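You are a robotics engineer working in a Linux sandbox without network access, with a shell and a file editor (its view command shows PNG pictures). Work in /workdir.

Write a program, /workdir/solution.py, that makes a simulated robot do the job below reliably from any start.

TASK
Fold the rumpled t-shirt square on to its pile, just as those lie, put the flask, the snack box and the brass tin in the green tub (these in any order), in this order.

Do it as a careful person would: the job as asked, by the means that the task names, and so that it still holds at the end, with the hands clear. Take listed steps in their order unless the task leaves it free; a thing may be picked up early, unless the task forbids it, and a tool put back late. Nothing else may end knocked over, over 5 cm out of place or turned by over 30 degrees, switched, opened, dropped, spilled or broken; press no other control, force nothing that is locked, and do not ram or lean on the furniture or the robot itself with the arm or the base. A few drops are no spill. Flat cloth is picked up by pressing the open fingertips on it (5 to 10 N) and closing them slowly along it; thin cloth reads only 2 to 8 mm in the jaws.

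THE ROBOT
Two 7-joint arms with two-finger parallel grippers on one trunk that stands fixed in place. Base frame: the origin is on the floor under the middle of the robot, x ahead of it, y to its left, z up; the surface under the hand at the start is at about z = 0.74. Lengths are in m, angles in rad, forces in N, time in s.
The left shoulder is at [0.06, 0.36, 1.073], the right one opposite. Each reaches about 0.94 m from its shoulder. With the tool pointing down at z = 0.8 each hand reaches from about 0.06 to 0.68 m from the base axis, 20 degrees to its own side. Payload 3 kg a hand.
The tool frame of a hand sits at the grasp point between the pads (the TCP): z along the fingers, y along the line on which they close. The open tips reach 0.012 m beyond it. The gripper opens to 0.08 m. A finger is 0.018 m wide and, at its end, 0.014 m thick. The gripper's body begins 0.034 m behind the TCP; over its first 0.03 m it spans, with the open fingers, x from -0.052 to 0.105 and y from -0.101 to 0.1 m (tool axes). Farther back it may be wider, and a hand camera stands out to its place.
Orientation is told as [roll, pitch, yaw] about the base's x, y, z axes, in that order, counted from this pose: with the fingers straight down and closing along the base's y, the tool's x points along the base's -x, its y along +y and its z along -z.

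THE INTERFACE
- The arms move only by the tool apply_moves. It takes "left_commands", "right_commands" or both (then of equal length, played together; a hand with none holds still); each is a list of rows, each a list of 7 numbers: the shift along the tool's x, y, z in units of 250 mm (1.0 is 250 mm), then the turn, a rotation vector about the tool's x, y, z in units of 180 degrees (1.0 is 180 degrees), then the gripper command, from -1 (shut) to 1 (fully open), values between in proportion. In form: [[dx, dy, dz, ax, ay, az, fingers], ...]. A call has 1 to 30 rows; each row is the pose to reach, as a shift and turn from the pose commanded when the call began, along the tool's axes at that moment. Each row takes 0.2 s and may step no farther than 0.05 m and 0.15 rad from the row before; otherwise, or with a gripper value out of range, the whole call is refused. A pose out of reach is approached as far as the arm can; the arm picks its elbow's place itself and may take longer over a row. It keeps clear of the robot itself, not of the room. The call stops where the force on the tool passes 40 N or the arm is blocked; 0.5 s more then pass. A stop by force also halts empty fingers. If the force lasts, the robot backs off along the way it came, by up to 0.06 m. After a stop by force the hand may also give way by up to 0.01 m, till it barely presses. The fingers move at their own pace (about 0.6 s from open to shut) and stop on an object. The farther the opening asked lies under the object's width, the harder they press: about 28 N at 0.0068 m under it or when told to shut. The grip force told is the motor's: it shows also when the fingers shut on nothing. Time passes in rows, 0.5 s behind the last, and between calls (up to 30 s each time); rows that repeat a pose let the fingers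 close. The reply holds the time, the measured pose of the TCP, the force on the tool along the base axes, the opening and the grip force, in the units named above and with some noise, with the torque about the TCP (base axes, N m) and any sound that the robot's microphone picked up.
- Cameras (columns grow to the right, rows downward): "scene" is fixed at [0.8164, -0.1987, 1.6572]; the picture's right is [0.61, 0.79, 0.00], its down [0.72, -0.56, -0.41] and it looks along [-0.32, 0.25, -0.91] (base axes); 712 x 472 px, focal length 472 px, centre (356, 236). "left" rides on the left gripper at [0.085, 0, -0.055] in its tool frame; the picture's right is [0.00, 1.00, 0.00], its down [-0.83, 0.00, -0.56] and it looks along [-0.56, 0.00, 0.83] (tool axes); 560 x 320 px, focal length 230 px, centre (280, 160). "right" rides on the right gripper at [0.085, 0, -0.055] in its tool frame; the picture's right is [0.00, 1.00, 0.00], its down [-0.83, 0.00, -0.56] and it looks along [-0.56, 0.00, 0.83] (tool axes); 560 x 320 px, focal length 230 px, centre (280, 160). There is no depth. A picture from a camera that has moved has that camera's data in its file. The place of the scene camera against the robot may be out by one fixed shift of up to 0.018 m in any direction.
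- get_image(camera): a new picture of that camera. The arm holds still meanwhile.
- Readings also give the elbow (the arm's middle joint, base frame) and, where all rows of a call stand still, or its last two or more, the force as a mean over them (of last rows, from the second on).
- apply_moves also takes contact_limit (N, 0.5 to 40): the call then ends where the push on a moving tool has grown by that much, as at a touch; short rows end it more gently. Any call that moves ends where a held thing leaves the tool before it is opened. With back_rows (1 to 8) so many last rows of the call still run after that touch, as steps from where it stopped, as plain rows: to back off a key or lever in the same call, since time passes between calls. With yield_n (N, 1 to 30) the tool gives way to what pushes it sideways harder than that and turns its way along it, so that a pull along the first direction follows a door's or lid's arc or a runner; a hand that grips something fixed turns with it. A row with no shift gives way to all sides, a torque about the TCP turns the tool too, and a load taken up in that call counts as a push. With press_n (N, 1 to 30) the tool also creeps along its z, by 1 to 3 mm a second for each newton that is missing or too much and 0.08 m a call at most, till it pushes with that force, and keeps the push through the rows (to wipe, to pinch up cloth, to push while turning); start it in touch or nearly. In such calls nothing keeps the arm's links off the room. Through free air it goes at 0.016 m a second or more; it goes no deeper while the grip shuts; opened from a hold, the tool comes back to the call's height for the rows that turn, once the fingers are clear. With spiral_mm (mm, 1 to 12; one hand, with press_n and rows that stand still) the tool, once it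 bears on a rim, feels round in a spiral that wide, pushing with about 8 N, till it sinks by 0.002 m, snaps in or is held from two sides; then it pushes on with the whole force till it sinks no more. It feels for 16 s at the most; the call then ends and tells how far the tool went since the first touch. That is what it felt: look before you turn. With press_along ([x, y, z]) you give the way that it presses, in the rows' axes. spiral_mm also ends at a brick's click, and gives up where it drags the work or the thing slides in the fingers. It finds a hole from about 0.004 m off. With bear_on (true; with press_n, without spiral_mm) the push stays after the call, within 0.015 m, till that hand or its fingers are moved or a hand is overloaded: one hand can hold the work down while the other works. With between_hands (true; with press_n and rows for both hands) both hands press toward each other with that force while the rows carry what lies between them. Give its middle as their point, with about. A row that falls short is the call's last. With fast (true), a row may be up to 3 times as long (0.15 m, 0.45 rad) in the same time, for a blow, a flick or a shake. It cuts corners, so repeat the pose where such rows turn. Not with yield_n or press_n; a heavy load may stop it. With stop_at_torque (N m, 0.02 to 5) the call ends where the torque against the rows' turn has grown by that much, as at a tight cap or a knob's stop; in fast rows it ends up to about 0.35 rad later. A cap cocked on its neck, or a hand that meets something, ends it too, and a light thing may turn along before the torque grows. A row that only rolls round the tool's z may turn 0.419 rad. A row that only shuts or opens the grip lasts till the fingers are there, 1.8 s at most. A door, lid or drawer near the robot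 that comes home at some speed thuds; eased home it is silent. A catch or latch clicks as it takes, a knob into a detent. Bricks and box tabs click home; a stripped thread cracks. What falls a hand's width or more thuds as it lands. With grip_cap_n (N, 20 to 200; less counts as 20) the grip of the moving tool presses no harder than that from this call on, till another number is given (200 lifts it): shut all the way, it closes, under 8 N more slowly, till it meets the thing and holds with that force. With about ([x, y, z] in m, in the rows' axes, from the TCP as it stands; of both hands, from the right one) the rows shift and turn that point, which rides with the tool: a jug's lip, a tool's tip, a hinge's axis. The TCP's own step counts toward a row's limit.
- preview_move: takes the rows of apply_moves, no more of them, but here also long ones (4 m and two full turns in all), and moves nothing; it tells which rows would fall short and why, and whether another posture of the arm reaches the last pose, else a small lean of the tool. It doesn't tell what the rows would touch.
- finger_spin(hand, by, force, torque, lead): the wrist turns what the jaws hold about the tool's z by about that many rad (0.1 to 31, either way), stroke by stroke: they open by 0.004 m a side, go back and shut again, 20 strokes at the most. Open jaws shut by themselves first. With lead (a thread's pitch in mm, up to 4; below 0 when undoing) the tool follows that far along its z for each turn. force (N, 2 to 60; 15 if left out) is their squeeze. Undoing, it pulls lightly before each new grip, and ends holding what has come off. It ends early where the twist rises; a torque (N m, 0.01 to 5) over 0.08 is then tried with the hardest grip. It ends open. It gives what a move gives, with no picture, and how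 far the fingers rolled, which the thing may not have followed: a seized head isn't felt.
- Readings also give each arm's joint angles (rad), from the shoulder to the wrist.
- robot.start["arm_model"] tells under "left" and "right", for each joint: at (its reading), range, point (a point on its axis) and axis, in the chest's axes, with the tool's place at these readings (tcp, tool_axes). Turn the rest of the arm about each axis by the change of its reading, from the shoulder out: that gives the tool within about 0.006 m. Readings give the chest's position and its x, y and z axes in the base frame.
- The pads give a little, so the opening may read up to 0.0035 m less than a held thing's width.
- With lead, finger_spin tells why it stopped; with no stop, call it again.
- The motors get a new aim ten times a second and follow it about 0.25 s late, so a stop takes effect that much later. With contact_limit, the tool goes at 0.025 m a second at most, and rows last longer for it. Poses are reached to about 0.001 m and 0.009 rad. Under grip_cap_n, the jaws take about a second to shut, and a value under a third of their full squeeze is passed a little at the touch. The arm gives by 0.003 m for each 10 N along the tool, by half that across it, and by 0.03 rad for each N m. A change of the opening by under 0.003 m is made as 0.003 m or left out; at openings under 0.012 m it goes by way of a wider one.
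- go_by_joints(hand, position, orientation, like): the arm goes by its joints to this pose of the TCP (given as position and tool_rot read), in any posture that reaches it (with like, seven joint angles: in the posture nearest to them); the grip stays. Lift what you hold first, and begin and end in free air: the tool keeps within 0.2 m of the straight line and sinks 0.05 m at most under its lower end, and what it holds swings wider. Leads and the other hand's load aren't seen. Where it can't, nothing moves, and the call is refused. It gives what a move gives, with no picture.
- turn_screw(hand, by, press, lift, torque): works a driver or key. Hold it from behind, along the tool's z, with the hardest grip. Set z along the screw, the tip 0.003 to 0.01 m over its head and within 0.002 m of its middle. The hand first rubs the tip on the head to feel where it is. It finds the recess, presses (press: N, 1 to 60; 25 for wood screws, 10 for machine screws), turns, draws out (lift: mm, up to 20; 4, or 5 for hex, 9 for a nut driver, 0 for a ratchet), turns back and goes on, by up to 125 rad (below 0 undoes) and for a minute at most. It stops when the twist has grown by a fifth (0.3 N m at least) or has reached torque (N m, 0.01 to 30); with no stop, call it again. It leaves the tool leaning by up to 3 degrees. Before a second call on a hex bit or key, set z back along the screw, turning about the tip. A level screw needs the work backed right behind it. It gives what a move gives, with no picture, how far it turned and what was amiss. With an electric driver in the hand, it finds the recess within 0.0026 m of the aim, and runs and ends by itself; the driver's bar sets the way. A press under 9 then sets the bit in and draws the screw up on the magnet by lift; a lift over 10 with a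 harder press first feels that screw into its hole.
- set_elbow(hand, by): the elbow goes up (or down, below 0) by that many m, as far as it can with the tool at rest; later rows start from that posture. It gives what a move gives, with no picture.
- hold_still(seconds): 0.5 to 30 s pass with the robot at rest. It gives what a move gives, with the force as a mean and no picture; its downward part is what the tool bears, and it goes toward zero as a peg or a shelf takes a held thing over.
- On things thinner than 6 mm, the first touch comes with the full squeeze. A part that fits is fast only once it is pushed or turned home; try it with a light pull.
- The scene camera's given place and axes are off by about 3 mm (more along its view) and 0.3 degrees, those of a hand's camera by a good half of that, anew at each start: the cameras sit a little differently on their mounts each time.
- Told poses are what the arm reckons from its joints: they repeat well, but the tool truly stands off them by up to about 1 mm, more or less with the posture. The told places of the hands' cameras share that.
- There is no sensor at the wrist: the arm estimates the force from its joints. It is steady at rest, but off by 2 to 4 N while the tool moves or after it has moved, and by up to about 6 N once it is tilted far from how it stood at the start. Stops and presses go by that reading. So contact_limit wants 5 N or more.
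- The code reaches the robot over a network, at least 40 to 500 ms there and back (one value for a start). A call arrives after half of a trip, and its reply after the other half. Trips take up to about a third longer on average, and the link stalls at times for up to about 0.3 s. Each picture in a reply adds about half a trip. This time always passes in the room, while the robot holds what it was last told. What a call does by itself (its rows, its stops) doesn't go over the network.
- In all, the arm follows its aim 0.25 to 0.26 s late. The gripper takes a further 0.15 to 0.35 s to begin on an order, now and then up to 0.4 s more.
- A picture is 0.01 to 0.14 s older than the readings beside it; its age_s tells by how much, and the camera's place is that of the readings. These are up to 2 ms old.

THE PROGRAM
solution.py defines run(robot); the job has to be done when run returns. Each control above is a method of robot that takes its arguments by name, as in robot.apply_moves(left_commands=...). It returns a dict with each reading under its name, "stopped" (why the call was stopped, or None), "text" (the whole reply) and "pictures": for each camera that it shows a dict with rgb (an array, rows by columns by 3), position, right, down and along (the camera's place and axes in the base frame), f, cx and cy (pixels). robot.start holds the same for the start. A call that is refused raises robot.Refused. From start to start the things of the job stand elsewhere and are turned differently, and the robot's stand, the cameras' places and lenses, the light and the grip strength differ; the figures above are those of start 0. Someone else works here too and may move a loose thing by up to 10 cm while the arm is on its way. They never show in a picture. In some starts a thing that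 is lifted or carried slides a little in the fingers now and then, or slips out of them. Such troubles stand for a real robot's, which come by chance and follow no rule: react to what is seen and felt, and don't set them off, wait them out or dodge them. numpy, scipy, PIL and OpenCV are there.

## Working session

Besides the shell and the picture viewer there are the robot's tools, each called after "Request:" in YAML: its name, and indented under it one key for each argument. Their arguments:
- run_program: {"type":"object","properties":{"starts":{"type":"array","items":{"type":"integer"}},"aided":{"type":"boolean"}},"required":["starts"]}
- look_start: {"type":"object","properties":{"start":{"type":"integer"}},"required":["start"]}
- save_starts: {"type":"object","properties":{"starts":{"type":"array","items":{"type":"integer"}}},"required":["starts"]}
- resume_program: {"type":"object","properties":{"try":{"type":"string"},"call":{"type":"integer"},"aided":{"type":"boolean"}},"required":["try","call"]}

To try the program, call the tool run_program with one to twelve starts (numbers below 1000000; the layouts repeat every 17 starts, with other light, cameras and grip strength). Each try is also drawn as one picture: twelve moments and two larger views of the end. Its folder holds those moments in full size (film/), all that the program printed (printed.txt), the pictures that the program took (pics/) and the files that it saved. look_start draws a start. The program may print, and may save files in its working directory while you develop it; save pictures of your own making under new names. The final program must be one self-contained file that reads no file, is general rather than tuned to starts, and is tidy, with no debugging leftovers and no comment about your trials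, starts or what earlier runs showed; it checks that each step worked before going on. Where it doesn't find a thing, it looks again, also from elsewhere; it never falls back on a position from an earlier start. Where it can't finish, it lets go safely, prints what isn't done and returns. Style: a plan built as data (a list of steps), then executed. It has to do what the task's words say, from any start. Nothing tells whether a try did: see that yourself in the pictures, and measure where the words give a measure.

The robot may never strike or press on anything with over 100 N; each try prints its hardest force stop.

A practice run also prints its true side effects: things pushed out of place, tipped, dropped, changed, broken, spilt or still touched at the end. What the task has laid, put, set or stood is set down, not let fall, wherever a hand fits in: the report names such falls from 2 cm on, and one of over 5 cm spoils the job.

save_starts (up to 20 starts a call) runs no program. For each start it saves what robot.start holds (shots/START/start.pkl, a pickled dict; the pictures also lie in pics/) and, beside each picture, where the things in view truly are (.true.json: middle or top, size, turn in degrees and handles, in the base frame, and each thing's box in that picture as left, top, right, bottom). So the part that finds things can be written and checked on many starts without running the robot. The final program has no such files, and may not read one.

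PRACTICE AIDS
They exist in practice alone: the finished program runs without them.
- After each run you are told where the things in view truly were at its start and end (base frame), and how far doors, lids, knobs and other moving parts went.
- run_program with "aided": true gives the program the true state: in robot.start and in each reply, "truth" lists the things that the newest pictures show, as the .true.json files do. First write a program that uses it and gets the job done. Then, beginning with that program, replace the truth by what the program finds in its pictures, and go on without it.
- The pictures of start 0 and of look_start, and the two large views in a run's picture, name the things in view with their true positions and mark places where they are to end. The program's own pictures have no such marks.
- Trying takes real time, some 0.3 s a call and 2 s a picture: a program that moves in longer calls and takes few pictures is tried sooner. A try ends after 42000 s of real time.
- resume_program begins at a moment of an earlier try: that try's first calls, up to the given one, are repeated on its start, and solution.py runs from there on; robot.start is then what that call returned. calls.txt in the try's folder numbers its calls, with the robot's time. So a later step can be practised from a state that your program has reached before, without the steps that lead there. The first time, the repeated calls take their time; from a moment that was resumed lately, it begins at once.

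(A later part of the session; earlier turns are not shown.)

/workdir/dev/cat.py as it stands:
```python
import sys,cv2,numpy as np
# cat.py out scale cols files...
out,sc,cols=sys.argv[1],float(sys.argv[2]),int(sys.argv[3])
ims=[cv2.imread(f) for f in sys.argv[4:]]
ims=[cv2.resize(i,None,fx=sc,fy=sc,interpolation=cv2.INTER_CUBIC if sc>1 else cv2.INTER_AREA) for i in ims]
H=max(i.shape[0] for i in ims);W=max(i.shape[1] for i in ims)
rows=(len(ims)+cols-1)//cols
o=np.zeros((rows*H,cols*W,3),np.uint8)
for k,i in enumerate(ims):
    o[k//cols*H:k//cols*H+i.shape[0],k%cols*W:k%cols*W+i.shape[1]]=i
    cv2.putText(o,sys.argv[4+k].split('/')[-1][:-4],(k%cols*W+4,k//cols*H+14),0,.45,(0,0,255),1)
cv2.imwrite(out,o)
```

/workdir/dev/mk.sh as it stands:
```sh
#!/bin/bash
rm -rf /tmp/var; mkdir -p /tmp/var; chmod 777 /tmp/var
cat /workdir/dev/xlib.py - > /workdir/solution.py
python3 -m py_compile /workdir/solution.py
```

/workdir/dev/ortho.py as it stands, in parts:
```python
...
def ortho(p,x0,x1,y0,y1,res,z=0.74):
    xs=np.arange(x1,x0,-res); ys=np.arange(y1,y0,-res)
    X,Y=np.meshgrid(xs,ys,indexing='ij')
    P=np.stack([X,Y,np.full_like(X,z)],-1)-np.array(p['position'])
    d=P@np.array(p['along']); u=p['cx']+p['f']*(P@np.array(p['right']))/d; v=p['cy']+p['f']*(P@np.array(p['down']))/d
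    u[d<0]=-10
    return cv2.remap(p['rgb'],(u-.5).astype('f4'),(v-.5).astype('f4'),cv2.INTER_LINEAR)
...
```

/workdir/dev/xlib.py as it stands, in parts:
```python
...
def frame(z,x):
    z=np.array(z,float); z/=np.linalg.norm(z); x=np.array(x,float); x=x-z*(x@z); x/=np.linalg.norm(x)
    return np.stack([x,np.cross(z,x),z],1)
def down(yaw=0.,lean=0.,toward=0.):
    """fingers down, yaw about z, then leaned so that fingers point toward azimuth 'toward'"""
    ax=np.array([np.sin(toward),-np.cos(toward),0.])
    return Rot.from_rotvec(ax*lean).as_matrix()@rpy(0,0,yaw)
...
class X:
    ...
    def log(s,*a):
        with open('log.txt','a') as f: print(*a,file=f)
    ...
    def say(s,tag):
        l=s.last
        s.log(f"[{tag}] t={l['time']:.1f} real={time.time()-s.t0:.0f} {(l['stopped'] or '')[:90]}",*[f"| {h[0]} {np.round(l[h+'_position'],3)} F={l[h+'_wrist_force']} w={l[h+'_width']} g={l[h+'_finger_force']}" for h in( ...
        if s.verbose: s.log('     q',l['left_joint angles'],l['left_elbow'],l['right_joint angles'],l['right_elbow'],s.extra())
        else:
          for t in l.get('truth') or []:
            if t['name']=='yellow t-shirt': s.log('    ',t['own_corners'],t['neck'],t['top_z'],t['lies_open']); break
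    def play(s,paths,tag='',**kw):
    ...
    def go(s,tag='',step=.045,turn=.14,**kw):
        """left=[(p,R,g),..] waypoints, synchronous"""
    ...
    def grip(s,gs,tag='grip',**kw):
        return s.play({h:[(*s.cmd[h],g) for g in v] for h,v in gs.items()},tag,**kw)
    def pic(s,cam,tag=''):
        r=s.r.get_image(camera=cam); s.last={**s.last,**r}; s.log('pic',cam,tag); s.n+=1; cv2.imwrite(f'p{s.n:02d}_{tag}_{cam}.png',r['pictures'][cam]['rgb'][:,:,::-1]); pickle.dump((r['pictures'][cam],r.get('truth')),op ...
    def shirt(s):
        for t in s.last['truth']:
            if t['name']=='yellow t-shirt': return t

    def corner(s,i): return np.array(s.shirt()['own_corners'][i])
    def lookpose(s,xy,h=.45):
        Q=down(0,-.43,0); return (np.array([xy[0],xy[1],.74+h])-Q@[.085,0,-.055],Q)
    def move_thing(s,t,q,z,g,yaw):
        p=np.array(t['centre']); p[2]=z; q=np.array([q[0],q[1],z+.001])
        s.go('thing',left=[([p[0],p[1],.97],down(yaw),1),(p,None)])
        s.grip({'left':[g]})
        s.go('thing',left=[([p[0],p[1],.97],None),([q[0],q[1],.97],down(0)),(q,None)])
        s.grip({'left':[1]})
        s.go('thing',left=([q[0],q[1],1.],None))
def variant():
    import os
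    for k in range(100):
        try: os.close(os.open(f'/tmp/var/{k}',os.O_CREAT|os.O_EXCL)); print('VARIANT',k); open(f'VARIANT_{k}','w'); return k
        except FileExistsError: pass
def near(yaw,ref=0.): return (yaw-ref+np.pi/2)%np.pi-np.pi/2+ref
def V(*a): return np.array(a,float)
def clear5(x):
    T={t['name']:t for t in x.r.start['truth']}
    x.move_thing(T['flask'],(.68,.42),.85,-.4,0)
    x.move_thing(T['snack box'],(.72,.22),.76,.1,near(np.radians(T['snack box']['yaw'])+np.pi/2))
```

```bash
cd /workdir
python3 - <<'E'
s=open('dev/xlib.py').read()
s=s.replace("x.move_thing(T['flask'],(.68,.42),.85,-.4,0)","x.move_thing(T['flask'],(.62,.45),.85,-.4,0)")
s=s.replace("""x.move_thing(T['snack box'],(.72,.22),.76,.1,near(np.radians(T['snack box']['yaw'])+np.pi/2))
""","""x.move_thing(T['snack box'],(.68,.30),.76,.1,near(np.radians(T['snack box']['yaw'])+np.pi/2))
    x.move_thing(T['brass tin'],(.78,.38),.765,.1,0)
HP=np.pi/2
SG={'left':1,'right':-1}
def pinch2(x,spec,z=.755,g=0.):
    '''spec: hand -> (xy,R)'''
    x.go('over',**{h:[([*q,.85],Q,g),([*q,.775],None),([*q,z],None)] for h,(q,Q) in spec.items()})
    x.grip({h:[-1] for h in spec})
def release(x,hs,g=-.3,up=.06):
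    x.grip({h:[g] for h in hs},'open')
def look(x,tag,xy=(.52,-.15),h=.45):
    L=x.cmd['left'][0]; Rr=x.cmd['right'][0]
    x.go('away',left=[([L[0],L[1],max(L[2],.86)],None),([.5,.3,1.08],down(0))],right=[([Rr[0],Rr[1],max(Rr[2],.86)],None),(*x.lookpose(xy,h),1)])
    return x.pic('right',tag)
def lay2(x,span,L,x0,x1,yaw,yc=-.15,lean=.25):
    d=np.sign(x1-x0)
    def both(px,z): return {h:[([a,yc+s*span/2,b],down(yaw*-s,lean,-s*HP)) for a,b in zip(px,z)] for h,s in SG.items()}
    x.go('stretch',**both([x0],[.76+L]))
    x.go('lay',**both([x0+d*.03,x1-d*.08,x1],[.70+L,.79,.765]))
    release(x,SG)
""")
open('dev/xlib.py','w').write(s)
E
dev/mk.sh <<'E'
def pinch(x,h,i,ref=0.,inset=.008,z=.755):
    p=x.corner(i); c=np.array(x.shirt()['centre']); o=(p-c)[:2]; o/=np.linalg.norm(o)
    yaw=near(np.arctan2(o[1],o[0])+np.pi/2,ref); q=p[:2]-inset*o
    return q,down(yaw)
def pair(x,i,j,ref,inset):
    if x.corner(i)[1]<x.corner(j)[1]: i,j=j,i
    pinch2(x,{'left':pinch(x,'left',i,-ref,inset),'right':pinch(x,'right',j,ref,inset)})
    x.go('up',**{h:(x.cmd[h][0]+[0,0,.12],None) for h in SG})
def hem(x):
    a,b=x.corner(0)[:2],x.corner(1)[:2]
    if a[1]<b[1]: a,b=b,a
    e=(a-b)/np.linalg.norm(a-b); n=V(e[1],-e[0]); 
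    if n@(np.array(x.shirt()['centre'][:2])-a)<0: n=-n
    t=np.arctan2(e[1],e[0])-HP
    pinch2(x,{'left':(a-.018*e+.01*n,down(t-HP)),'right':(b+.018*e+.01*n,down(t+HP))})
    x.go('up',**{h:(x.cmd[h][0]+[*(n*.04),.12],None) for h in SG})
def run(robot):
    v=variant(); x=X(robot); clear5(x)
    x.go('wait',left=([.52,.2,1.0],frame([0,-1,0.1],[0,0,1])))
    pinch2(x,{'right':pinch(x,'right',3,np.pi/4)})
    p=x.cmd['right'][0]
    x.go('lift',right=[(p+[0,0,.1],None),([.52,-.17,1.35],down(0,.5,np.pi/2))])
    x.grip({'right':[-1]*3},'settle')
    x.pic('left','hang')
    p=x.corner(2 if v<2 else 1); Q=frame([0,-1,0.],[0,0,1])
    x.go('air',left=[(p+[0,.1,.012],Q,0.)])
    x.pic('left','hang')
    p=x.corner(2 if v<2 else 1)
    x.go('air',left=[(p+[0,-.002,.012],Q)])
    x.grip({'left':[-1]})
    span=np.linalg.norm(x.cmd['left'][0]-x.cmd['right'][0]); x.log('span',span)
    if v in(0,2): lay2(x,span,.3,.72,.38,0)
    else: lay2(x,span,.3,.36,.68,0)
    look(x,'laid1')
    if v<2: hem(x); lay2(x,.272,.38,.74,.35,HP)
    if v==2: pair(x,2,3,0,.01); lay2(x,.4,.3,.72,.38,0)
    if v==3: pair(x,0,1,HP,.015); lay2(x,.27,.38,.74,.35,HP)
    look(x,'laid2')
    if v<2:
        x.go('close',right=x.lookpose((.66,-.15),.22)); x.pic('right','collar')
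E
```

```text
(no output)
```

Request:
run_program:
  starts: [5,22,39,56]
  aided: true

```text
start 5: the program ran to its end; ended at 103 s after 38 calls; force stops 0; side effects: none; picture: runs/007_start5/film.png
truly, at the start (base frame, m): yellow t-shirt middle [0.497, -0.245, 0.766], its own corners (two of the hem, then the upper outer ends) [[0.515, -0.251, 0.741], [0.479, -0.194, 0.741], [0.456, -0.159, 0.745], [0.565, -0.317, 0.741]], the middle of its top edge [0.493, -0.13, 0.741], 24% lying open; flask middle [0.333, 0.144, 0.807], turned 19.0 degrees; school basket top [0.487, 0.232, 0.745], turned 4.0 degrees; snack box middle [0.389, -0.044, 0.758], turned -123.0 degrees; brass tin middle [0.733, -0.047, 0.762], turned -88.0 degrees; green tub middle [0.487, 0.232, 0.765], turned 4.0 degrees; folded yellow t-shirt middle [0.491, -0.555, 0.771], turned -89.0 degrees
truly, at the end (base frame, m): yellow t-shirt middle [0.456, -0.189, 0.748], its own corners (two of the hem, then the upper outer ends) [[0.596, -0.383, 0.746], [0.663, -0.081, 0.742], [0.376, 0.058, 0.754], [0.381, -0.355, 0.752]], the middle of its top edge [0.478, -0.169, 0.746], 65% lying open; flask middle [0.621, 0.449, 0.807], turned 19.0 degrees; school basket top [0.419, 0.231, 0.745], turned 1.0 degrees; snack box middle [0.679, 0.3, 0.758], turned -90.0 degrees; brass tin middle [0.808, -0.103, 0.762], turned -99.0 degrees; green tub middle [0.419, 0.231, 0.765], turned 1.0 degrees
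VARIANT 2

start 22: the program ran to its end; ended at 107 s after 38 calls; force stops 0; side effects: none; picture: runs/007_start22/film.png
truly, at the start (base frame, m): yellow t-shirt middle [0.497, -0.245, 0.766], its own corners (two of the hem, then the upper outer ends) [[0.515, -0.251, 0.741], [0.479, -0.194, 0.741], [0.456, -0.159, 0.745], [0.565, -0.317, 0.741]], the middle of its top edge [0.493, -0.13, 0.741], 24% lying open; flask middle [0.333, 0.144, 0.807], turned 19.0 degrees; school basket top [0.487, 0.232, 0.745], turned 4.0 degrees; snack box middle [0.389, -0.044, 0.758], turned -123.0 degrees; brass tin middle [0.733, -0.047, 0.762], turned -88.0 degrees; green tub middle [0.487, 0.232, 0.765], turned 4.0 degrees; folded yellow t-shirt middle [0.491, -0.555, 0.771], turned -89.0 degrees; folded yellow t-shirt middle [0.49, -0.563, 0.75], turned -91.0 degrees
truly, at the end (base frame, m): yellow t-shirt middle [0.442, -0.231, 0.749], its own corners (two of the hem, then the upper outer ends) [[0.323, -0.279, 0.755], [0.351, 0.01, 0.76], [0.433, -0.238, 0.741], [0.662, -0.268, 0.747]], the middle of its top edge [0.457, -0.399, 0.742], 51% lying open; flask middle [0.621, 0.449, 0.807], turned 19.0 degrees; school basket top [0.487, 0.232, 0.745], turned 4.0 degrees; snack box middle [0.68, 0.3, 0.758], turned -90.0 degrees; brass tin middle [0.782, 0.38, 0.762], turned -88.0 degrees; green tub middle [0.487, 0.232, 0.765], turned 4.0 degrees
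VARIANT 3

start 39: the program ran to its end; ended at 97 s after 40 calls; force stops 1, the hardest at 67 N; side effects: none; picture: runs/007_start39/film.png
truly, at the start (base frame, m): yellow t-shirt middle [0.497, -0.245, 0.766], its own corners (two of the hem, then the upper outer ends) [[0.515, -0.251, 0.741], [0.479, -0.194, 0.741], [0.456, -0.159, 0.745], [0.565, -0.317, 0.741]], the middle of its top edge [0.493, -0.13, 0.741], 24% lying open; flask middle [0.333, 0.144, 0.807], turned 19.0 degrees; school basket top [0.487, 0.232, 0.745], turned 4.0 degrees; snack box middle [0.389, -0.044, 0.758], turned -123.0 degrees; brass tin middle [0.733, -0.047, 0.762], turned -88.0 degrees; green tub middle [0.487, 0.232, 0.765], turned 4.0 degrees; folded yellow t-shirt middle [0.491, -0.555, 0.771], turned -89.0 degrees; folded yellow t-shirt middle [0.49, -0.563, 0.75], turned -91.0 degrees
truly, at the end (base frame, m): yellow t-shirt middle [0.544, -0.142, 0.748], its own corners (two of the hem, then the upper outer ends) [[0.362, -0.299, 0.769], [0.357, -0.011, 0.76], [0.683, 0.027, 0.749], [0.681, -0.268, 0.763]], the middle of its top edge [0.657, -0.147, 0.742], 76% lying open; school basket top [0.484, 0.231, 0.745], turned 3.0 degrees; green tub middle [0.484, 0.231, 0.765], turned 3.0 degrees
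VARIANT 0

start 56: the program ran to its end; ended at 90 s after 40 calls; force stops 0; side effects: none; picture: runs/007_start56/film.png
truly, at the start (base frame, m): yellow t-shirt middle [0.497, -0.245, 0.766], its own corners (two of the hem, then the upper outer ends) [[0.515, -0.251, 0.741], [0.479, -0.194, 0.741], [0.456, -0.159, 0.745], [0.565, -0.317, 0.741]], the middle of its top edge [0.493, -0.13, 0.741], 24% lying open; flask middle [0.333, 0.144, 0.807], turned 19.0 degrees; school basket top [0.487, 0.232, 0.745], turned 4.0 degrees; snack box middle [0.389, -0.044, 0.758], turned -123.0 degrees; brass tin middle [0.733, -0.047, 0.762], turned -88.0 degrees; green tub middle [0.487, 0.232, 0.765], turned 4.0 degrees; folded yellow t-shirt middle [0.491, -0.555, 0.771], turned -89.0 degrees; folded yellow t-shirt middle [0.49, -0.563, 0.75], turned -91.0 degrees
truly, at the end (base frame, m): yellow t-shirt middle [0.52, -0.109, 0.746], its own corners (two of the hem, then the upper outer ends) [[0.308, -0.255, 0.742], [0.377, 0.006, 0.742], [0.585, 0.088, 0.741], [0.648, -0.319, 0.75]], the middle of its top edge [0.709, -0.099, 0.742], 84% lying open; flask middle [0.621, 0.45, 0.807], turned 13.0 degrees; school basket top [0.487, 0.232, 0.745], turned 4.0 degrees; snack box middle [0.679, 0.3, 0.758], turned -90.0 degrees; brass tin middle [0.779, 0.383, 0.762], turned -87.0 degrees; green tub middle [0.487, 0.232, 0.765], turned 4.0 degrees
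VARIANT 1
```

```bash
cd /workdir; for d in runs/007*; do echo $d; cat $d/printed.txt; grep -h 'SHORT\|stopped\|span' $d/log.txt | cut -c1-200;  grep '^\[' $d/log.txt | tail -1 | cut -c1-30; done; python3 dev/cat.py view/a.jpg 0.9 3 $(for v in 0 1 2 3; do d=$(dirname runs/007*/VARIANT_$v); ls $d/p02*.png $d/p*laid*.png; done)
```

```text
runs/007_start22
VARIANT 3
span 0.41269964865504793
[away] t=106.6 real=1134  | l 
runs/007_start39
VARIANT 0
span 0.4114571666650127
[lay] t=65.3 real=528 stopped in row 11 (left hand): the force on the tool passed its limit at 67 N (the reading | l [0.423 0.054 0.78 ] F=[1.4, -2.4, 0.4] w=0.0025 g=26.7 | r [ 0.421 -0.356  0.778] F
[close] t=96.6 real=1022  | l 
runs/007_start5
VARIANT 2
span 0.4115167068297471
  SHORT left [0.003 0.001 0.01 ] []
  SHORT left [-0.002  0.01  -0.021] []
  SHORT left [0.001 0.001 0.008] []
  SHORT left [-0.001  0.013 -0.018] []
[away] t=102.2 real=1297  | l 
runs/007_start56
VARIANT 1
span 0.40968402458480124
[close] t=89.6 real=765  | l [
```

View /workdir/view/a.jpg

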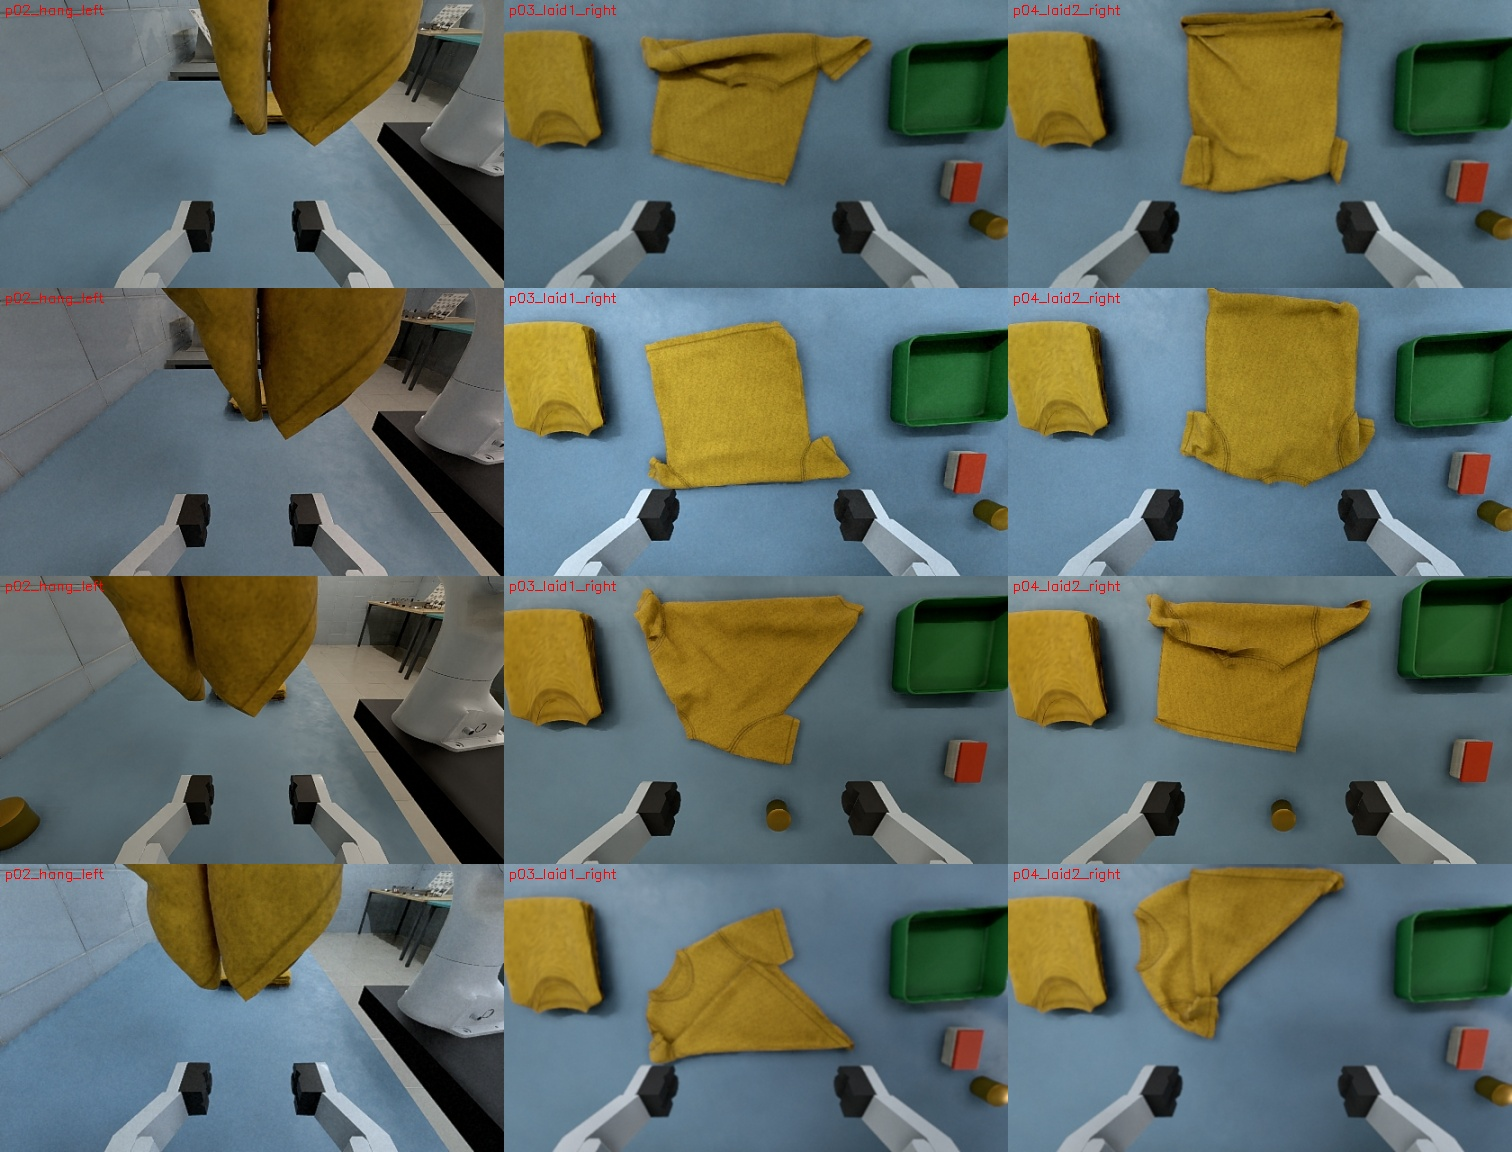

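```bash
cd /workdir
cat > dev/top.py <<'E'
import sys,pickle,cv2,numpy as np
sys.path.insert(0,'/workdir/dev')
from ortho import ortho
# top.py out x0 x1 y0 y1 res cols z files
out=sys.argv[1]; x0,x1,y0,y1,res=map(float,sys.argv[2:7]); cols=int(sys.argv[7]); z=float(sys.argv[8]); ims=[]
for f in sys.argv[9:]:
    p,t=pickle.load(open(f,'rb')); im=ortho(p,x0,x1,y0,y1,res,z)[:,:,::-1].copy()
    for x in np.arange(np.ceil(x0/.05)*.05,x1,.05):
        r=int((x1-x)/res); cv2.line(im,(0,r),(6,r),(255,255,255)); cv2.putText(im,f'{x:.2f}',(8,r+4),0,.33,(255,255,255))
    for y in np.arange(np.ceil(y0/.05)*.05,y1,.05):
        c=int((y1-y)/res); cv2.line(im,(c,0),(c,6),(255,255,255)); cv2.putText(im,f'{y:.2f}',(c-14,16),0,.33,(255,255,255))
    for s in t or []:
        if s['name']=='yellow t-shirt':
            for q in s['own_corners']+[s['neck']]: cv2.circle(im,(int((y1-q[1])/res),int((x1-q[0])/res)),2,(0,0,255),-1)
    cv2.putText(im,f.replace('runs/','')[:-4],(40,im.shape[0]-6),0,.4,(0,0,255)); ims.append(im)
while len(ims)%cols: ims.append(ims[0]*0)
cv2.imwrite(out,np.vstack([np.hstack(ims[i:i+cols]) for i in range(0,len(ims),cols)]))
E
R=runs/007_start; python3 dev/top.py view/a.jpg .28 .78 -.45 .13 .0011 3 .743 ${R}56/p04*.pkl ${R}22/p03*.pkl ${R}5/p03*.pkl ${R}56/p05*.pkl ${R}22/p04*.pkl ${R}56/p03*.pkl
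```

```text
(no output)
```

View /workdir/view/a.jpg

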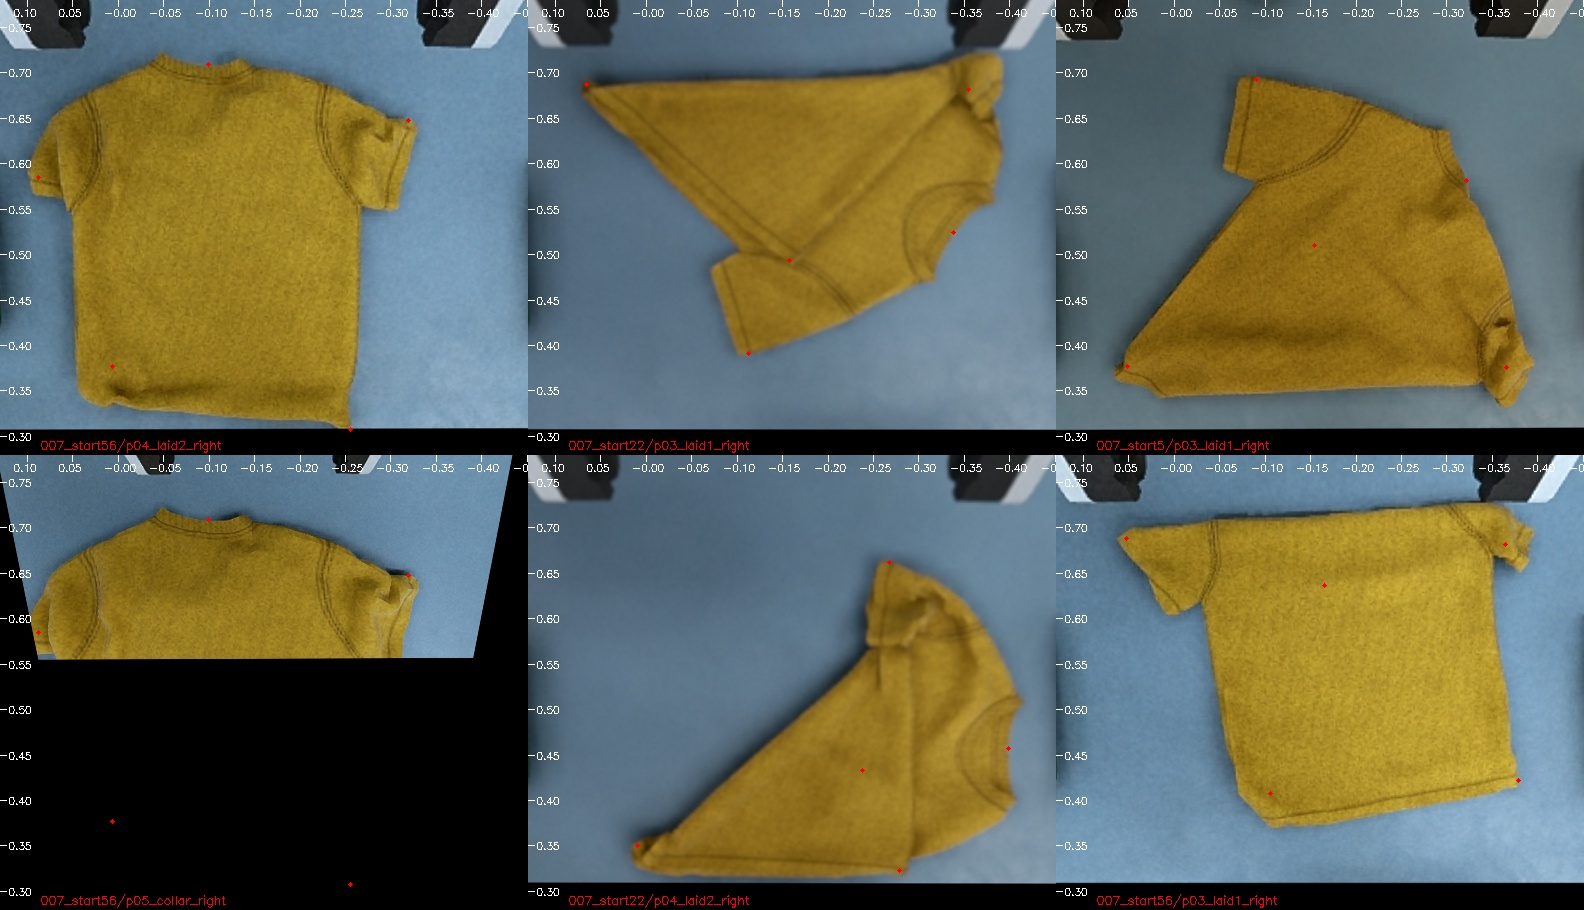

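```bash
cd /workdir
grep -A1 '^\[over\|^\[grip' runs/007_start56/log.txt | grep '^\[' | tail -6 | cut -c1-190; tail -8 runs/007_start56/calls.txt
python3 - <<'E'
s=open('dev/xlib.py').read()
s+='''
def arc(p0,p1,z0,z1,h,n=8):
    p0=np.array(p0,float);p1=np.array(p1,float)
    return [V(*(p0+(p1-p0)*(1-np.cos(a))/2),z0+(z1-z0)*a/np.pi+h*np.sin(a)) for a in np.linspace(0,np.pi,n+1)[1:]]
def fold(x,spec,z1=.768,z=.753,g=-.4,hf=.36):
    """spec: hand -> (from xy,to xy,R)"""
    pinch2(x,{h:(a,Q) for h,(a,b,Q) in spec.items()},z=z,g=g)
    x.go('fold',**{h:[(p,None) for p in arc(a,b,.757,z1,hf*np.linalg.norm(np.subtract(a,b)))] for h,(a,b,Q) in spec.items()})
    x.grip({h:[-.5] for h in spec},'open')
    x.go('off',**{h:[(V(*(np.array(b)+.015*np.subtract(b,a)/np.linalg.norm(np.subtract(b,a))),z1+.015),None),(V(*b,.86),None)] for h,(a,b,Q) in spec.items()})
'''
open('dev/xlib.py','w').write(s)
E
dev/mk.sh <<'E'
def run(robot):
    x=X(robot)
    x.go('prep',right=([.625,-.31,.92],down(0)),left=([.4,.0,.92],down(0)))
    fold(x,{'right':((.625,-.308),(.625,-.10),down(0,.2,0)),'left':((.355,-.246),(.355,-.162),down(0,.3,-HP*.7))})
    x.go('clear',left=([.45,.15,.95],down(0)))
    look(x,'f1')
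    x.go('prep',left=([.61,.12,.92],down(0)),right=([.42,-.2,.92],down(0)))
    fold(x,{'left':((.61,.078),(.61,-.098),down(0,.2,0)),'right':((.385,.036),(.385,-.056),down(0,.3,HP*.7))})
    x.go('clear',right=([.42,-.25,.95],down(0)))
    look(x,'f2')
E
```

```text
[grip] t=35.3 real=87  | l [0.78  0.38  0.767] F=[0.3, -1.1, -0.6] w=0.0799 g=0.1 | r [ 0.465 -0.273  1.047] F=[-0.8, -0.1, 0.6] w=0.0799 g=0.0
[over] t=43.4 real=121  | l [0.52  0.201 1.   ] F=[2.5, -0.6, -2.0] w=0.0799 g=0.0 | r [ 0.56  -0.311  0.759] F=[-2.7, -0.3, 12.7] w=0.0401 g=0.1
[grip] t=45.8 real=187  | l [0.52  0.201 1.   ] F=[2.3, -0.6, -1.8] w=0.0799 g=0.0 | r [ 0.56  -0.311  0.758] F=[-1.0, 0.6, 7.2] w=0.0051 g=37.6
[grip] t=55.4 real=371  | l [ 0.536 -0.126  0.944] F=[2.7, 0.6, -1.9] w=0.002 g=38.3 | r [ 0.52 -0.17  1.35] F=[-0.7, 0.6, -0.3] w=0.0048 g=38.3
[over] t=69.7 real=515  | l [ 0.418 -0.124  0.756] F=[0.3, 0.1, 1.5] w=0.0401 g=0.0 | r [ 0.431 -0.36   0.755] F=[0.0, -0.7, 2.2] w=0.0401 g=0.1
[grip] t=75.4 real=580  | l [ 0.419 -0.124  0.756] F=[0.5, 0.1, 2.2] w=0.0041 g=10.7 | r [ 0.431 -0.36   0.755] F=[0.4, -0.2, 3.3] w=0.0041 g=13.8
33 76.6 s apply_moves
34 79.1 s apply_moves
35 82.4 s apply_moves
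36 83.6 s apply_moves
37 87.6 s apply_moves
38 87.7 s get_image
39 89.6 s apply_moves
40 89.7 s get_image
```

Request:
resume_program:
  try: "007_start56"
  call: 38
  aided: true

```text
start 56: the program ran to its end; ended at 124 s after 18 calls; force stops 2, the hardest at 59 N; side effects: none; picture: runs/008_start56/film.png
truly, at the start (base frame, m): yellow t-shirt middle [0.497, -0.245, 0.766], its own corners (two of the hem, then the upper outer ends) [[0.515, -0.251, 0.741], [0.479, -0.194, 0.741], [0.456, -0.159, 0.745], [0.565, -0.317, 0.741]], the middle of its top edge [0.493, -0.13, 0.741], 24% lying open; flask middle [0.333, 0.144, 0.807], turned 19.0 degrees; school basket top [0.487, 0.232, 0.745], turned 4.0 degrees; snack box middle [0.389, -0.044, 0.758], turned -123.0 degrees; brass tin middle [0.733, -0.047, 0.762], turned -88.0 degrees; green tub middle [0.487, 0.232, 0.765], turned 4.0 degrees; folded yellow t-shirt middle [0.491, -0.555, 0.771], turned -89.0 degrees; folded yellow t-shirt middle [0.49, -0.563, 0.75], turned -91.0 degrees
truly, at the end (base frame, m): yellow t-shirt middle [0.52, -0.104, 0.748], its own corners (two of the hem, then the upper outer ends) [[0.339, -0.267, 0.744], [0.377, 0.01, 0.748], [0.578, -0.083, 0.762], [0.646, -0.114, 0.766]], the middle of its top edge [0.71, -0.096, 0.742], 54% lying open; flask middle [0.621, 0.45, 0.807], turned 13.0 degrees; school basket top [0.487, 0.232, 0.745], turned 4.0 degrees; snack box middle [0.679, 0.3, 0.758], turned -90.0 degrees; brass tin middle [0.779, 0.383, 0.762], turned -87.0 degrees; green tub middle [0.487, 0.232, 0.765], turned 4.0 degrees
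```

```bash
cd /workdir; d=$(ls -d runs/008*); cut -c1-200 $d/log.txt; python3 dev/top.py view/a.jpg .28 .78 -.45 .13 .0011 2 .743 $d/p*.pkl
```

```text
[prep] t=90.7 real=5  | l [0.4   0.001 0.919] F=[-0.9, 0.0, -0.6] w=0.0279 g=0.2 | r [ 0.625 -0.309  0.92 ] F=[-0.5, -0.1, 0.6] w=0.0799 g=0.0
     [[0.308, -0.255, 0.742], [0.377, 0.006, 0.742], [0.585, 0.088, 0.741], [0.648, -0.319, 0.75]] [0.709, -0.099, 0.742] 0.768 0.84
[over] t=93.4 real=17 stopped in row 9 (left hand): the force on the tool passed its limit at 50 N (the readings | l [ 0.356 -0.245  0.762] F=[0.2, 0.5, 2.1] w=0.0238 g=0.1 | r [ 0.625 -0.307  0.758] 
     [[0.308, -0.258, 0.742], [0.377, 0.006, 0.742], [0.585, 0.088, 0.741], [0.647, -0.321, 0.751]] [0.709, -0.099, 0.742] 0.768 0.84
[grip] t=96.0 real=50  | l [ 0.355 -0.246  0.761] F=[0.6, 0.2, -0.5] w=0.0 g=29.9 | r [ 0.625 -0.307  0.759] F=[-0.1, -0.9, 0.9] w=0.002 g=38.2
     [[0.31, -0.266, 0.742], [0.376, 0.006, 0.742], [0.585, 0.088, 0.741], [0.647, -0.31, 0.744]] [0.709, -0.099, 0.742] 0.768 0.84
[fold] t=98.2 real=83  | l [ 0.354 -0.162  0.766] F=[0.8, -0.6, -1.0] w=0.0 g=29.1 | r [ 0.626 -0.1    0.769] F=[-1.1, -0.1, 2.0] w=0.002 g=37.5
     [[0.343, -0.268, 0.744], [0.376, 0.006, 0.742], [0.585, 0.088, 0.741], [0.648, -0.103, 0.754]] [0.71, -0.096, 0.742] 0.782 0.68
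[open] t=99.4 real=103  | l [ 0.355 -0.162  0.766] F=[0.9, -0.3, -0.8] w=0.0201 g=0.1 | r [ 0.626 -0.1    0.768] F=[-0.7, -0.2, 1.2] w=0.0201 g=0.0
     [[0.341, -0.268, 0.744], [0.376, 0.006, 0.742], [0.585, 0.088, 0.741], [0.647, -0.113, 0.763]] [0.71, -0.096, 0.742] 0.775 0.68
[off] t=100.6 real=128  | l [ 0.354 -0.162  0.858] F=[0.9, -0.4, -0.1] w=0.0201 g=0.0 | r [ 0.625 -0.101  0.86 ] F=[-0.6, 0.7, 1.0] w=0.0201 g=0.1
     [[0.34, -0.268, 0.745], [0.376, 0.006, 0.742], [0.585, 0.088, 0.741], [0.645, -0.108, 0.768]] [0.71, -0.096, 0.742] 0.772 0.68
[clear] t=102.9 real=141  | l [0.448 0.15  0.948] F=[0.6, 0.3, -0.4] w=0.0201 g=0.1 | r [ 0.626 -0.1    0.86 ] F=[-0.8, 1.3, 1.1] w=0.0201 g=0.1
     [[0.34, -0.268, 0.745], [0.376, 0.006, 0.742], [0.585, 0.088, 0.741], [0.645, -0.109, 0.768]] [0.71, -0.096, 0.742] 0.772 0.68
[away] t=104.9 real=145  | l [0.498 0.3   1.079] F=[-0.7, 0.5, -0.6] w=0.0201 g=0.1 | r [ 0.574 -0.149  1.105] F=[-1.2, 0.3, -0.5] w=0.0796 g=0.0
     [[0.34, -0.268, 0.745], [0.376, 0.006, 0.742], [0.585, 0.088, 0.741], [0.645, -0.109, 0.768]] [0.71, -0.096, 0.742] 0.772 0.68
pic right f1
[prep] t=107.4 real=152  | l [0.609 0.12  0.919] F=[0.3, 0.1, -0.1] w=0.0201 g=0.1 | r [ 0.42 -0.2   0.92] F=[-0.9, -0.4, 1.5] w=0.0796 g=0.0
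     [[0.34, -0.268, 0.745], [0.376, 0.006, 0.742], [0.585, 0.088, 0.741], [0.645, -0.109, 0.768]] [0.71, -0.096, 0.742] 0.772 0.68
[over] t=110.0 real=170 stopped in row 9 (right hand): the force on the tool passed its limit at 59 N (the reading | l [0.61  0.078 0.758] F=[1.2, 1.4, -0.1] w=0.0241 g=0.1 | r [0.386 0.038 0.763] F=[
     [[0.34, -0.268, 0.744], [0.378, 0.008, 0.741], [0.582, 0.094, 0.741], [0.645, -0.109, 0.768]] [0.71, -0.096, 0.742] 0.772 0.68
[grip] t=111.9 real=212  | l [0.61  0.078 0.759] F=[0.5, 0.9, 0.2] w=0.0017 g=38.3 | r [0.385 0.037 0.762] F=[0.5, -0.1, 1.1] w=0.0017 g=37.7
     [[0.34, -0.267, 0.745], [0.377, 0.013, 0.741], [0.581, 0.093, 0.741], [0.645, -0.108, 0.768]] [0.71, -0.096, 0.742] 0.772 0.68
[fold] t=114.8 real=292  | l [ 0.611 -0.098  0.768] F=[0.6, -0.9, 1.2] w=0.0017 g=38.0 | r [ 0.385 -0.056  0.767] F=[0.4, -0.1, 1.2] w=0.0017 g=38.0
     [[0.34, -0.267, 0.744], [0.377, 0.007, 0.753], [0.578, -0.087, 0.76], [0.638, -0.109, 0.769]] [0.71, -0.096, 0.742] 0.778 0.54
[open] t=116.8 real=331  | l [ 0.61  -0.098  0.768] F=[0.5, -0.2, -0.4] w=0.0197 g=0.1 | r [ 0.385 -0.056  0.767] F=[0.4, 0.0, 1.1] w=0.0197 g=0.1
     [[0.339, -0.267, 0.744], [0.375, 0.013, 0.75], [0.577, -0.082, 0.761], [0.638, -0.116, 0.77]] [0.71, -0.096, 0.742] 0.78 0.54
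[off] t=118.2 real=352  | l [ 0.609 -0.099  0.86 ] F=[0.4, 0.4, -0.7] w=0.0197 g=0.0 | r [ 0.384 -0.057  0.859] F=[-1.4, -0.6, -0.4] w=0.0197 g=0.1
     [[0.339, -0.267, 0.744], [0.377, 0.01, 0.748], [0.578, -0.083, 0.762], [0.646, -0.114, 0.766]] [0.71, -0.096, 0.742] 0.781 0.54
[clear] t=120.3 real=359  | l [ 0.609 -0.099  0.86 ] F=[1.0, -0.4, -0.5] w=0.0197 g=0.0 | r [ 0.42  -0.252  0.948] F=[-1.6, -0.9, 0.5] w=0.0197 g=0.1
     [[0.339, -0.267, 0.744], [0.377, 0.01, 0.748], [0.578, -0.083, 0.762], [0.646, -0.114, 0.766]] [0.71, -0.096, 0.742] 0.781 0.54
[away] t=123.4 real=366  | l [0.5   0.298 1.082] F=[0.5, 0.6, 0.4] w=0.0197 g=0.0 | r [ 0.574 -0.152  1.103] F=[-1.1, 0.5, -1.2] w=0.0799 g=0.1
     [[0.339, -0.267, 0.744], [0.377, 0.01, 0.748], [0.578, -0.083, 0.762], [0.646, -0.114, 0.766]] [0.71, -0.096, 0.742] 0.781 0.54
pic right f2
```

View /workdir/view/a.jpg

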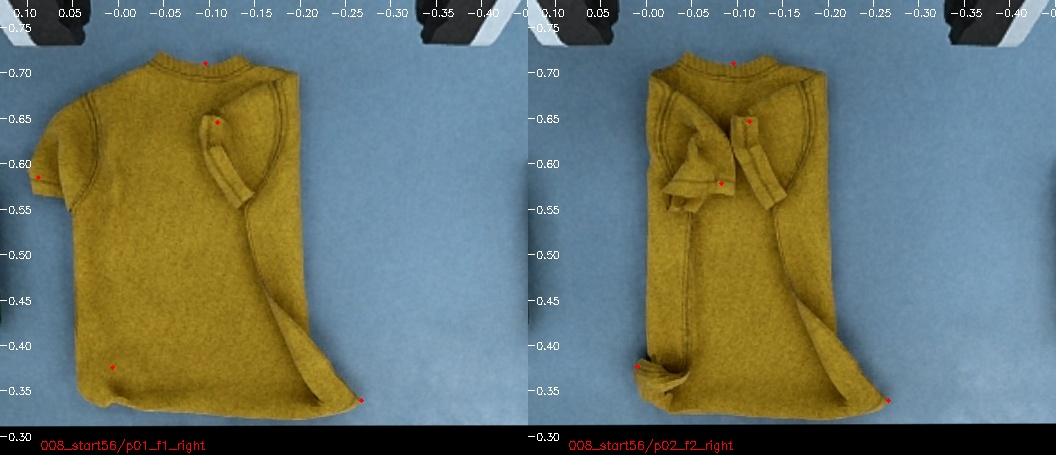

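```bash
cd /workdir
python3 - <<'E'
s=open('dev/xlib.py').read()
s=s[:s.index('def fold(x,spec')]
s+='''
def tilt(Q,lean,toward): return Rot.from_rotvec(V(np.sin(toward),-np.cos(toward),0)*lean).as_matrix()@Q
def fold(x,spec,z1=.772,z=.755,g=-.3,hf=.33,lean=.45):
    """spec: hand -> (from xy,to xy,R)"""
    x.go('over',**{h:[([*a,.84],Q,g),([*a,.80],),([*a,.775],),([*a,.764],),([*a,.759],),([*a,z],)] for h,(a,b,Q) in spec.items()})
    x.grip({h:[-1] for h in spec})
    w={};o={}
    for h,(a,b,Q) in spec.items():
        d=np.subtract(b,a); L=np.linalg.norm(d); d=d/L; az=np.arctan2(-d[1],-d[0])
        w[h]=[(p,tilt(Q,lean*(i+1)/8,az)) for i,p in enumerate(arc(a,b,.757,z1,hf*L))]
        o[h]=[(V(*(b+.012*d),z1+.004),),(V(*(b+.03*d),z1+.02),),(V(*(b+.04*d),.85),)]
    x.go('fold',**w)
    x.grip({h:[-.6] for h in spec},'open')
    x.go('off',**o)
'''
open('dev/xlib.py','w').write(s)
E
cat > dev/tr.py <<'E'
def transfer(x,e,yc,far=.606,yp=-.555):
    x.go('over',right=[([e+.012,yc,.88],down(HP),.25),([e+.012,yc,.80],),([e+.012,yc,.775],),([e+.012,yc,.766],),([e+.012,yc,.761],),([e+.012,yc,.757],)],left=([.6,.25,1.0],frame([0,-1,0.1],[0,0,1])))
    x.grip({'right':[-1]})
    L=.215
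    x.go('lift',right=[(V(e+.012+L*(1-np.cos(a)),yc,.757+L*np.sin(a)),) for a in np.linspace(0,1.4,7)[1:]]+[(V(e+.2,yc,1.04),)])
    x.go('carry',right=([far,yp,1.04],down(-HP)),left=([.75,-.1,.98],frame([-.3,-1,0.3],[0,0,1])))
    x.pic('left','hang')
    x.go('lay',right=[(V(far-L*np.sin(a),yp,.795+L*np.cos(a)),down(-HP,.6*a/HP,0)) for a in np.linspace(0,HP,9)])
    x.grip({'right':[-.3]},'open')
    p=x.cmd['right'][0]
    x.go('off',right=[(p+[-.03,0,.015],),(p+[-.04,0,.08],),(*x.lookpose((.49,yp),.38),1)])
    x.pic('right','pile'); x.pic('left','pile')
E
(cat dev/tr.py; cat <<'E'
def run(robot):
    x=X(robot)
    x.go('prep',right=([.625,-.31,.92],down(0)),left=([.4,.0,.92],down(0)))
    fold(x,{'right':((.625,-.308),(.625,-.088),down(0,.1,0)),'left':((.355,-.246),(.355,-.150),down(0,.1,-HP))})
    x.go('clear',left=([.42,.05,.92],down(0)))
    x.go('clear',left=([.6,.12,.92],down(0)),right=([.6,-.2,.92],down(0)))
    x.go('prep',right=([.42,-.2,.92],down(0)))
    fold(x,{'left':((.61,.078),(.61,-.112),down(0,.1,0)),'right':((.385,.036),(.385,-.066),down(0,.1,HP))})
    x.go('clear',right=([.42,-.25,.95],down(0)))
    look(x,'f2')
    x.go('prep',left=([.36,.05,.92],down(-HP,.15,-HP)),right=([.36,-.22,.92],down(HP,.15,HP)))
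    fold(x,{'left':((.338,-.032),(.645,-.030),down(-HP,.15,-HP)),'right':((.338,-.182),(.645,-.180),down(HP,.15,HP))},z=.758,z1=.785)
    look(x,'f3')
    transfer(x,.491,-.105)
E
) | dev/mk.sh
```

```text
(no output)
```

Request:
resume_program:
  try: "007_start56"
  call: 38
  aided: true

```text
start 56: the program ran to its end; ended at 175 s after 35 calls; force stops 3, the hardest at 54 N; side effects: none; picture: runs/009_start56/film.png
truly, at the start (base frame, m): yellow t-shirt middle [0.497, -0.245, 0.766], its own corners (two of the hem, then the upper outer ends) [[0.515, -0.251, 0.741], [0.479, -0.194, 0.741], [0.456, -0.159, 0.745], [0.565, -0.317, 0.741]], the middle of its top edge [0.493, -0.13, 0.741], 24% lying open; flask middle [0.333, 0.144, 0.807], turned 19.0 degrees; school basket top [0.487, 0.232, 0.745], turned 4.0 degrees; snack box middle [0.389, -0.044, 0.758], turned -123.0 degrees; brass tin middle [0.733, -0.047, 0.762], turned -88.0 degrees; green tub middle [0.487, 0.232, 0.765], turned 4.0 degrees; folded yellow t-shirt middle [0.491, -0.555, 0.771], turned -89.0 degrees; folded yellow t-shirt middle [0.49, -0.563, 0.75], turned -91.0 degrees
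truly, at the end (base frame, m): yellow t-shirt middle [0.481, -0.559, 0.802], its own corners (two of the hem, then the upper outer ends) [[0.522, -0.536, 0.783], [0.549, -0.626, 0.783], [0.617, -0.594, 0.779], [0.52, -0.575, 0.788]], the middle of its top edge [0.553, -0.551, 0.789], 25% lying open; flask middle [0.621, 0.45, 0.807], turned 13.0 degrees; school basket top [0.487, 0.232, 0.745], turned 4.0 degrees; snack box middle [0.679, 0.3, 0.758], turned -90.0 degrees; folded yellow t-shirt middle [0.498, -0.555, 0.771], turned -88.0 degrees; folded yellow t-shirt middle [0.498, -0.563, 0.75], turned -91.0 degrees
```

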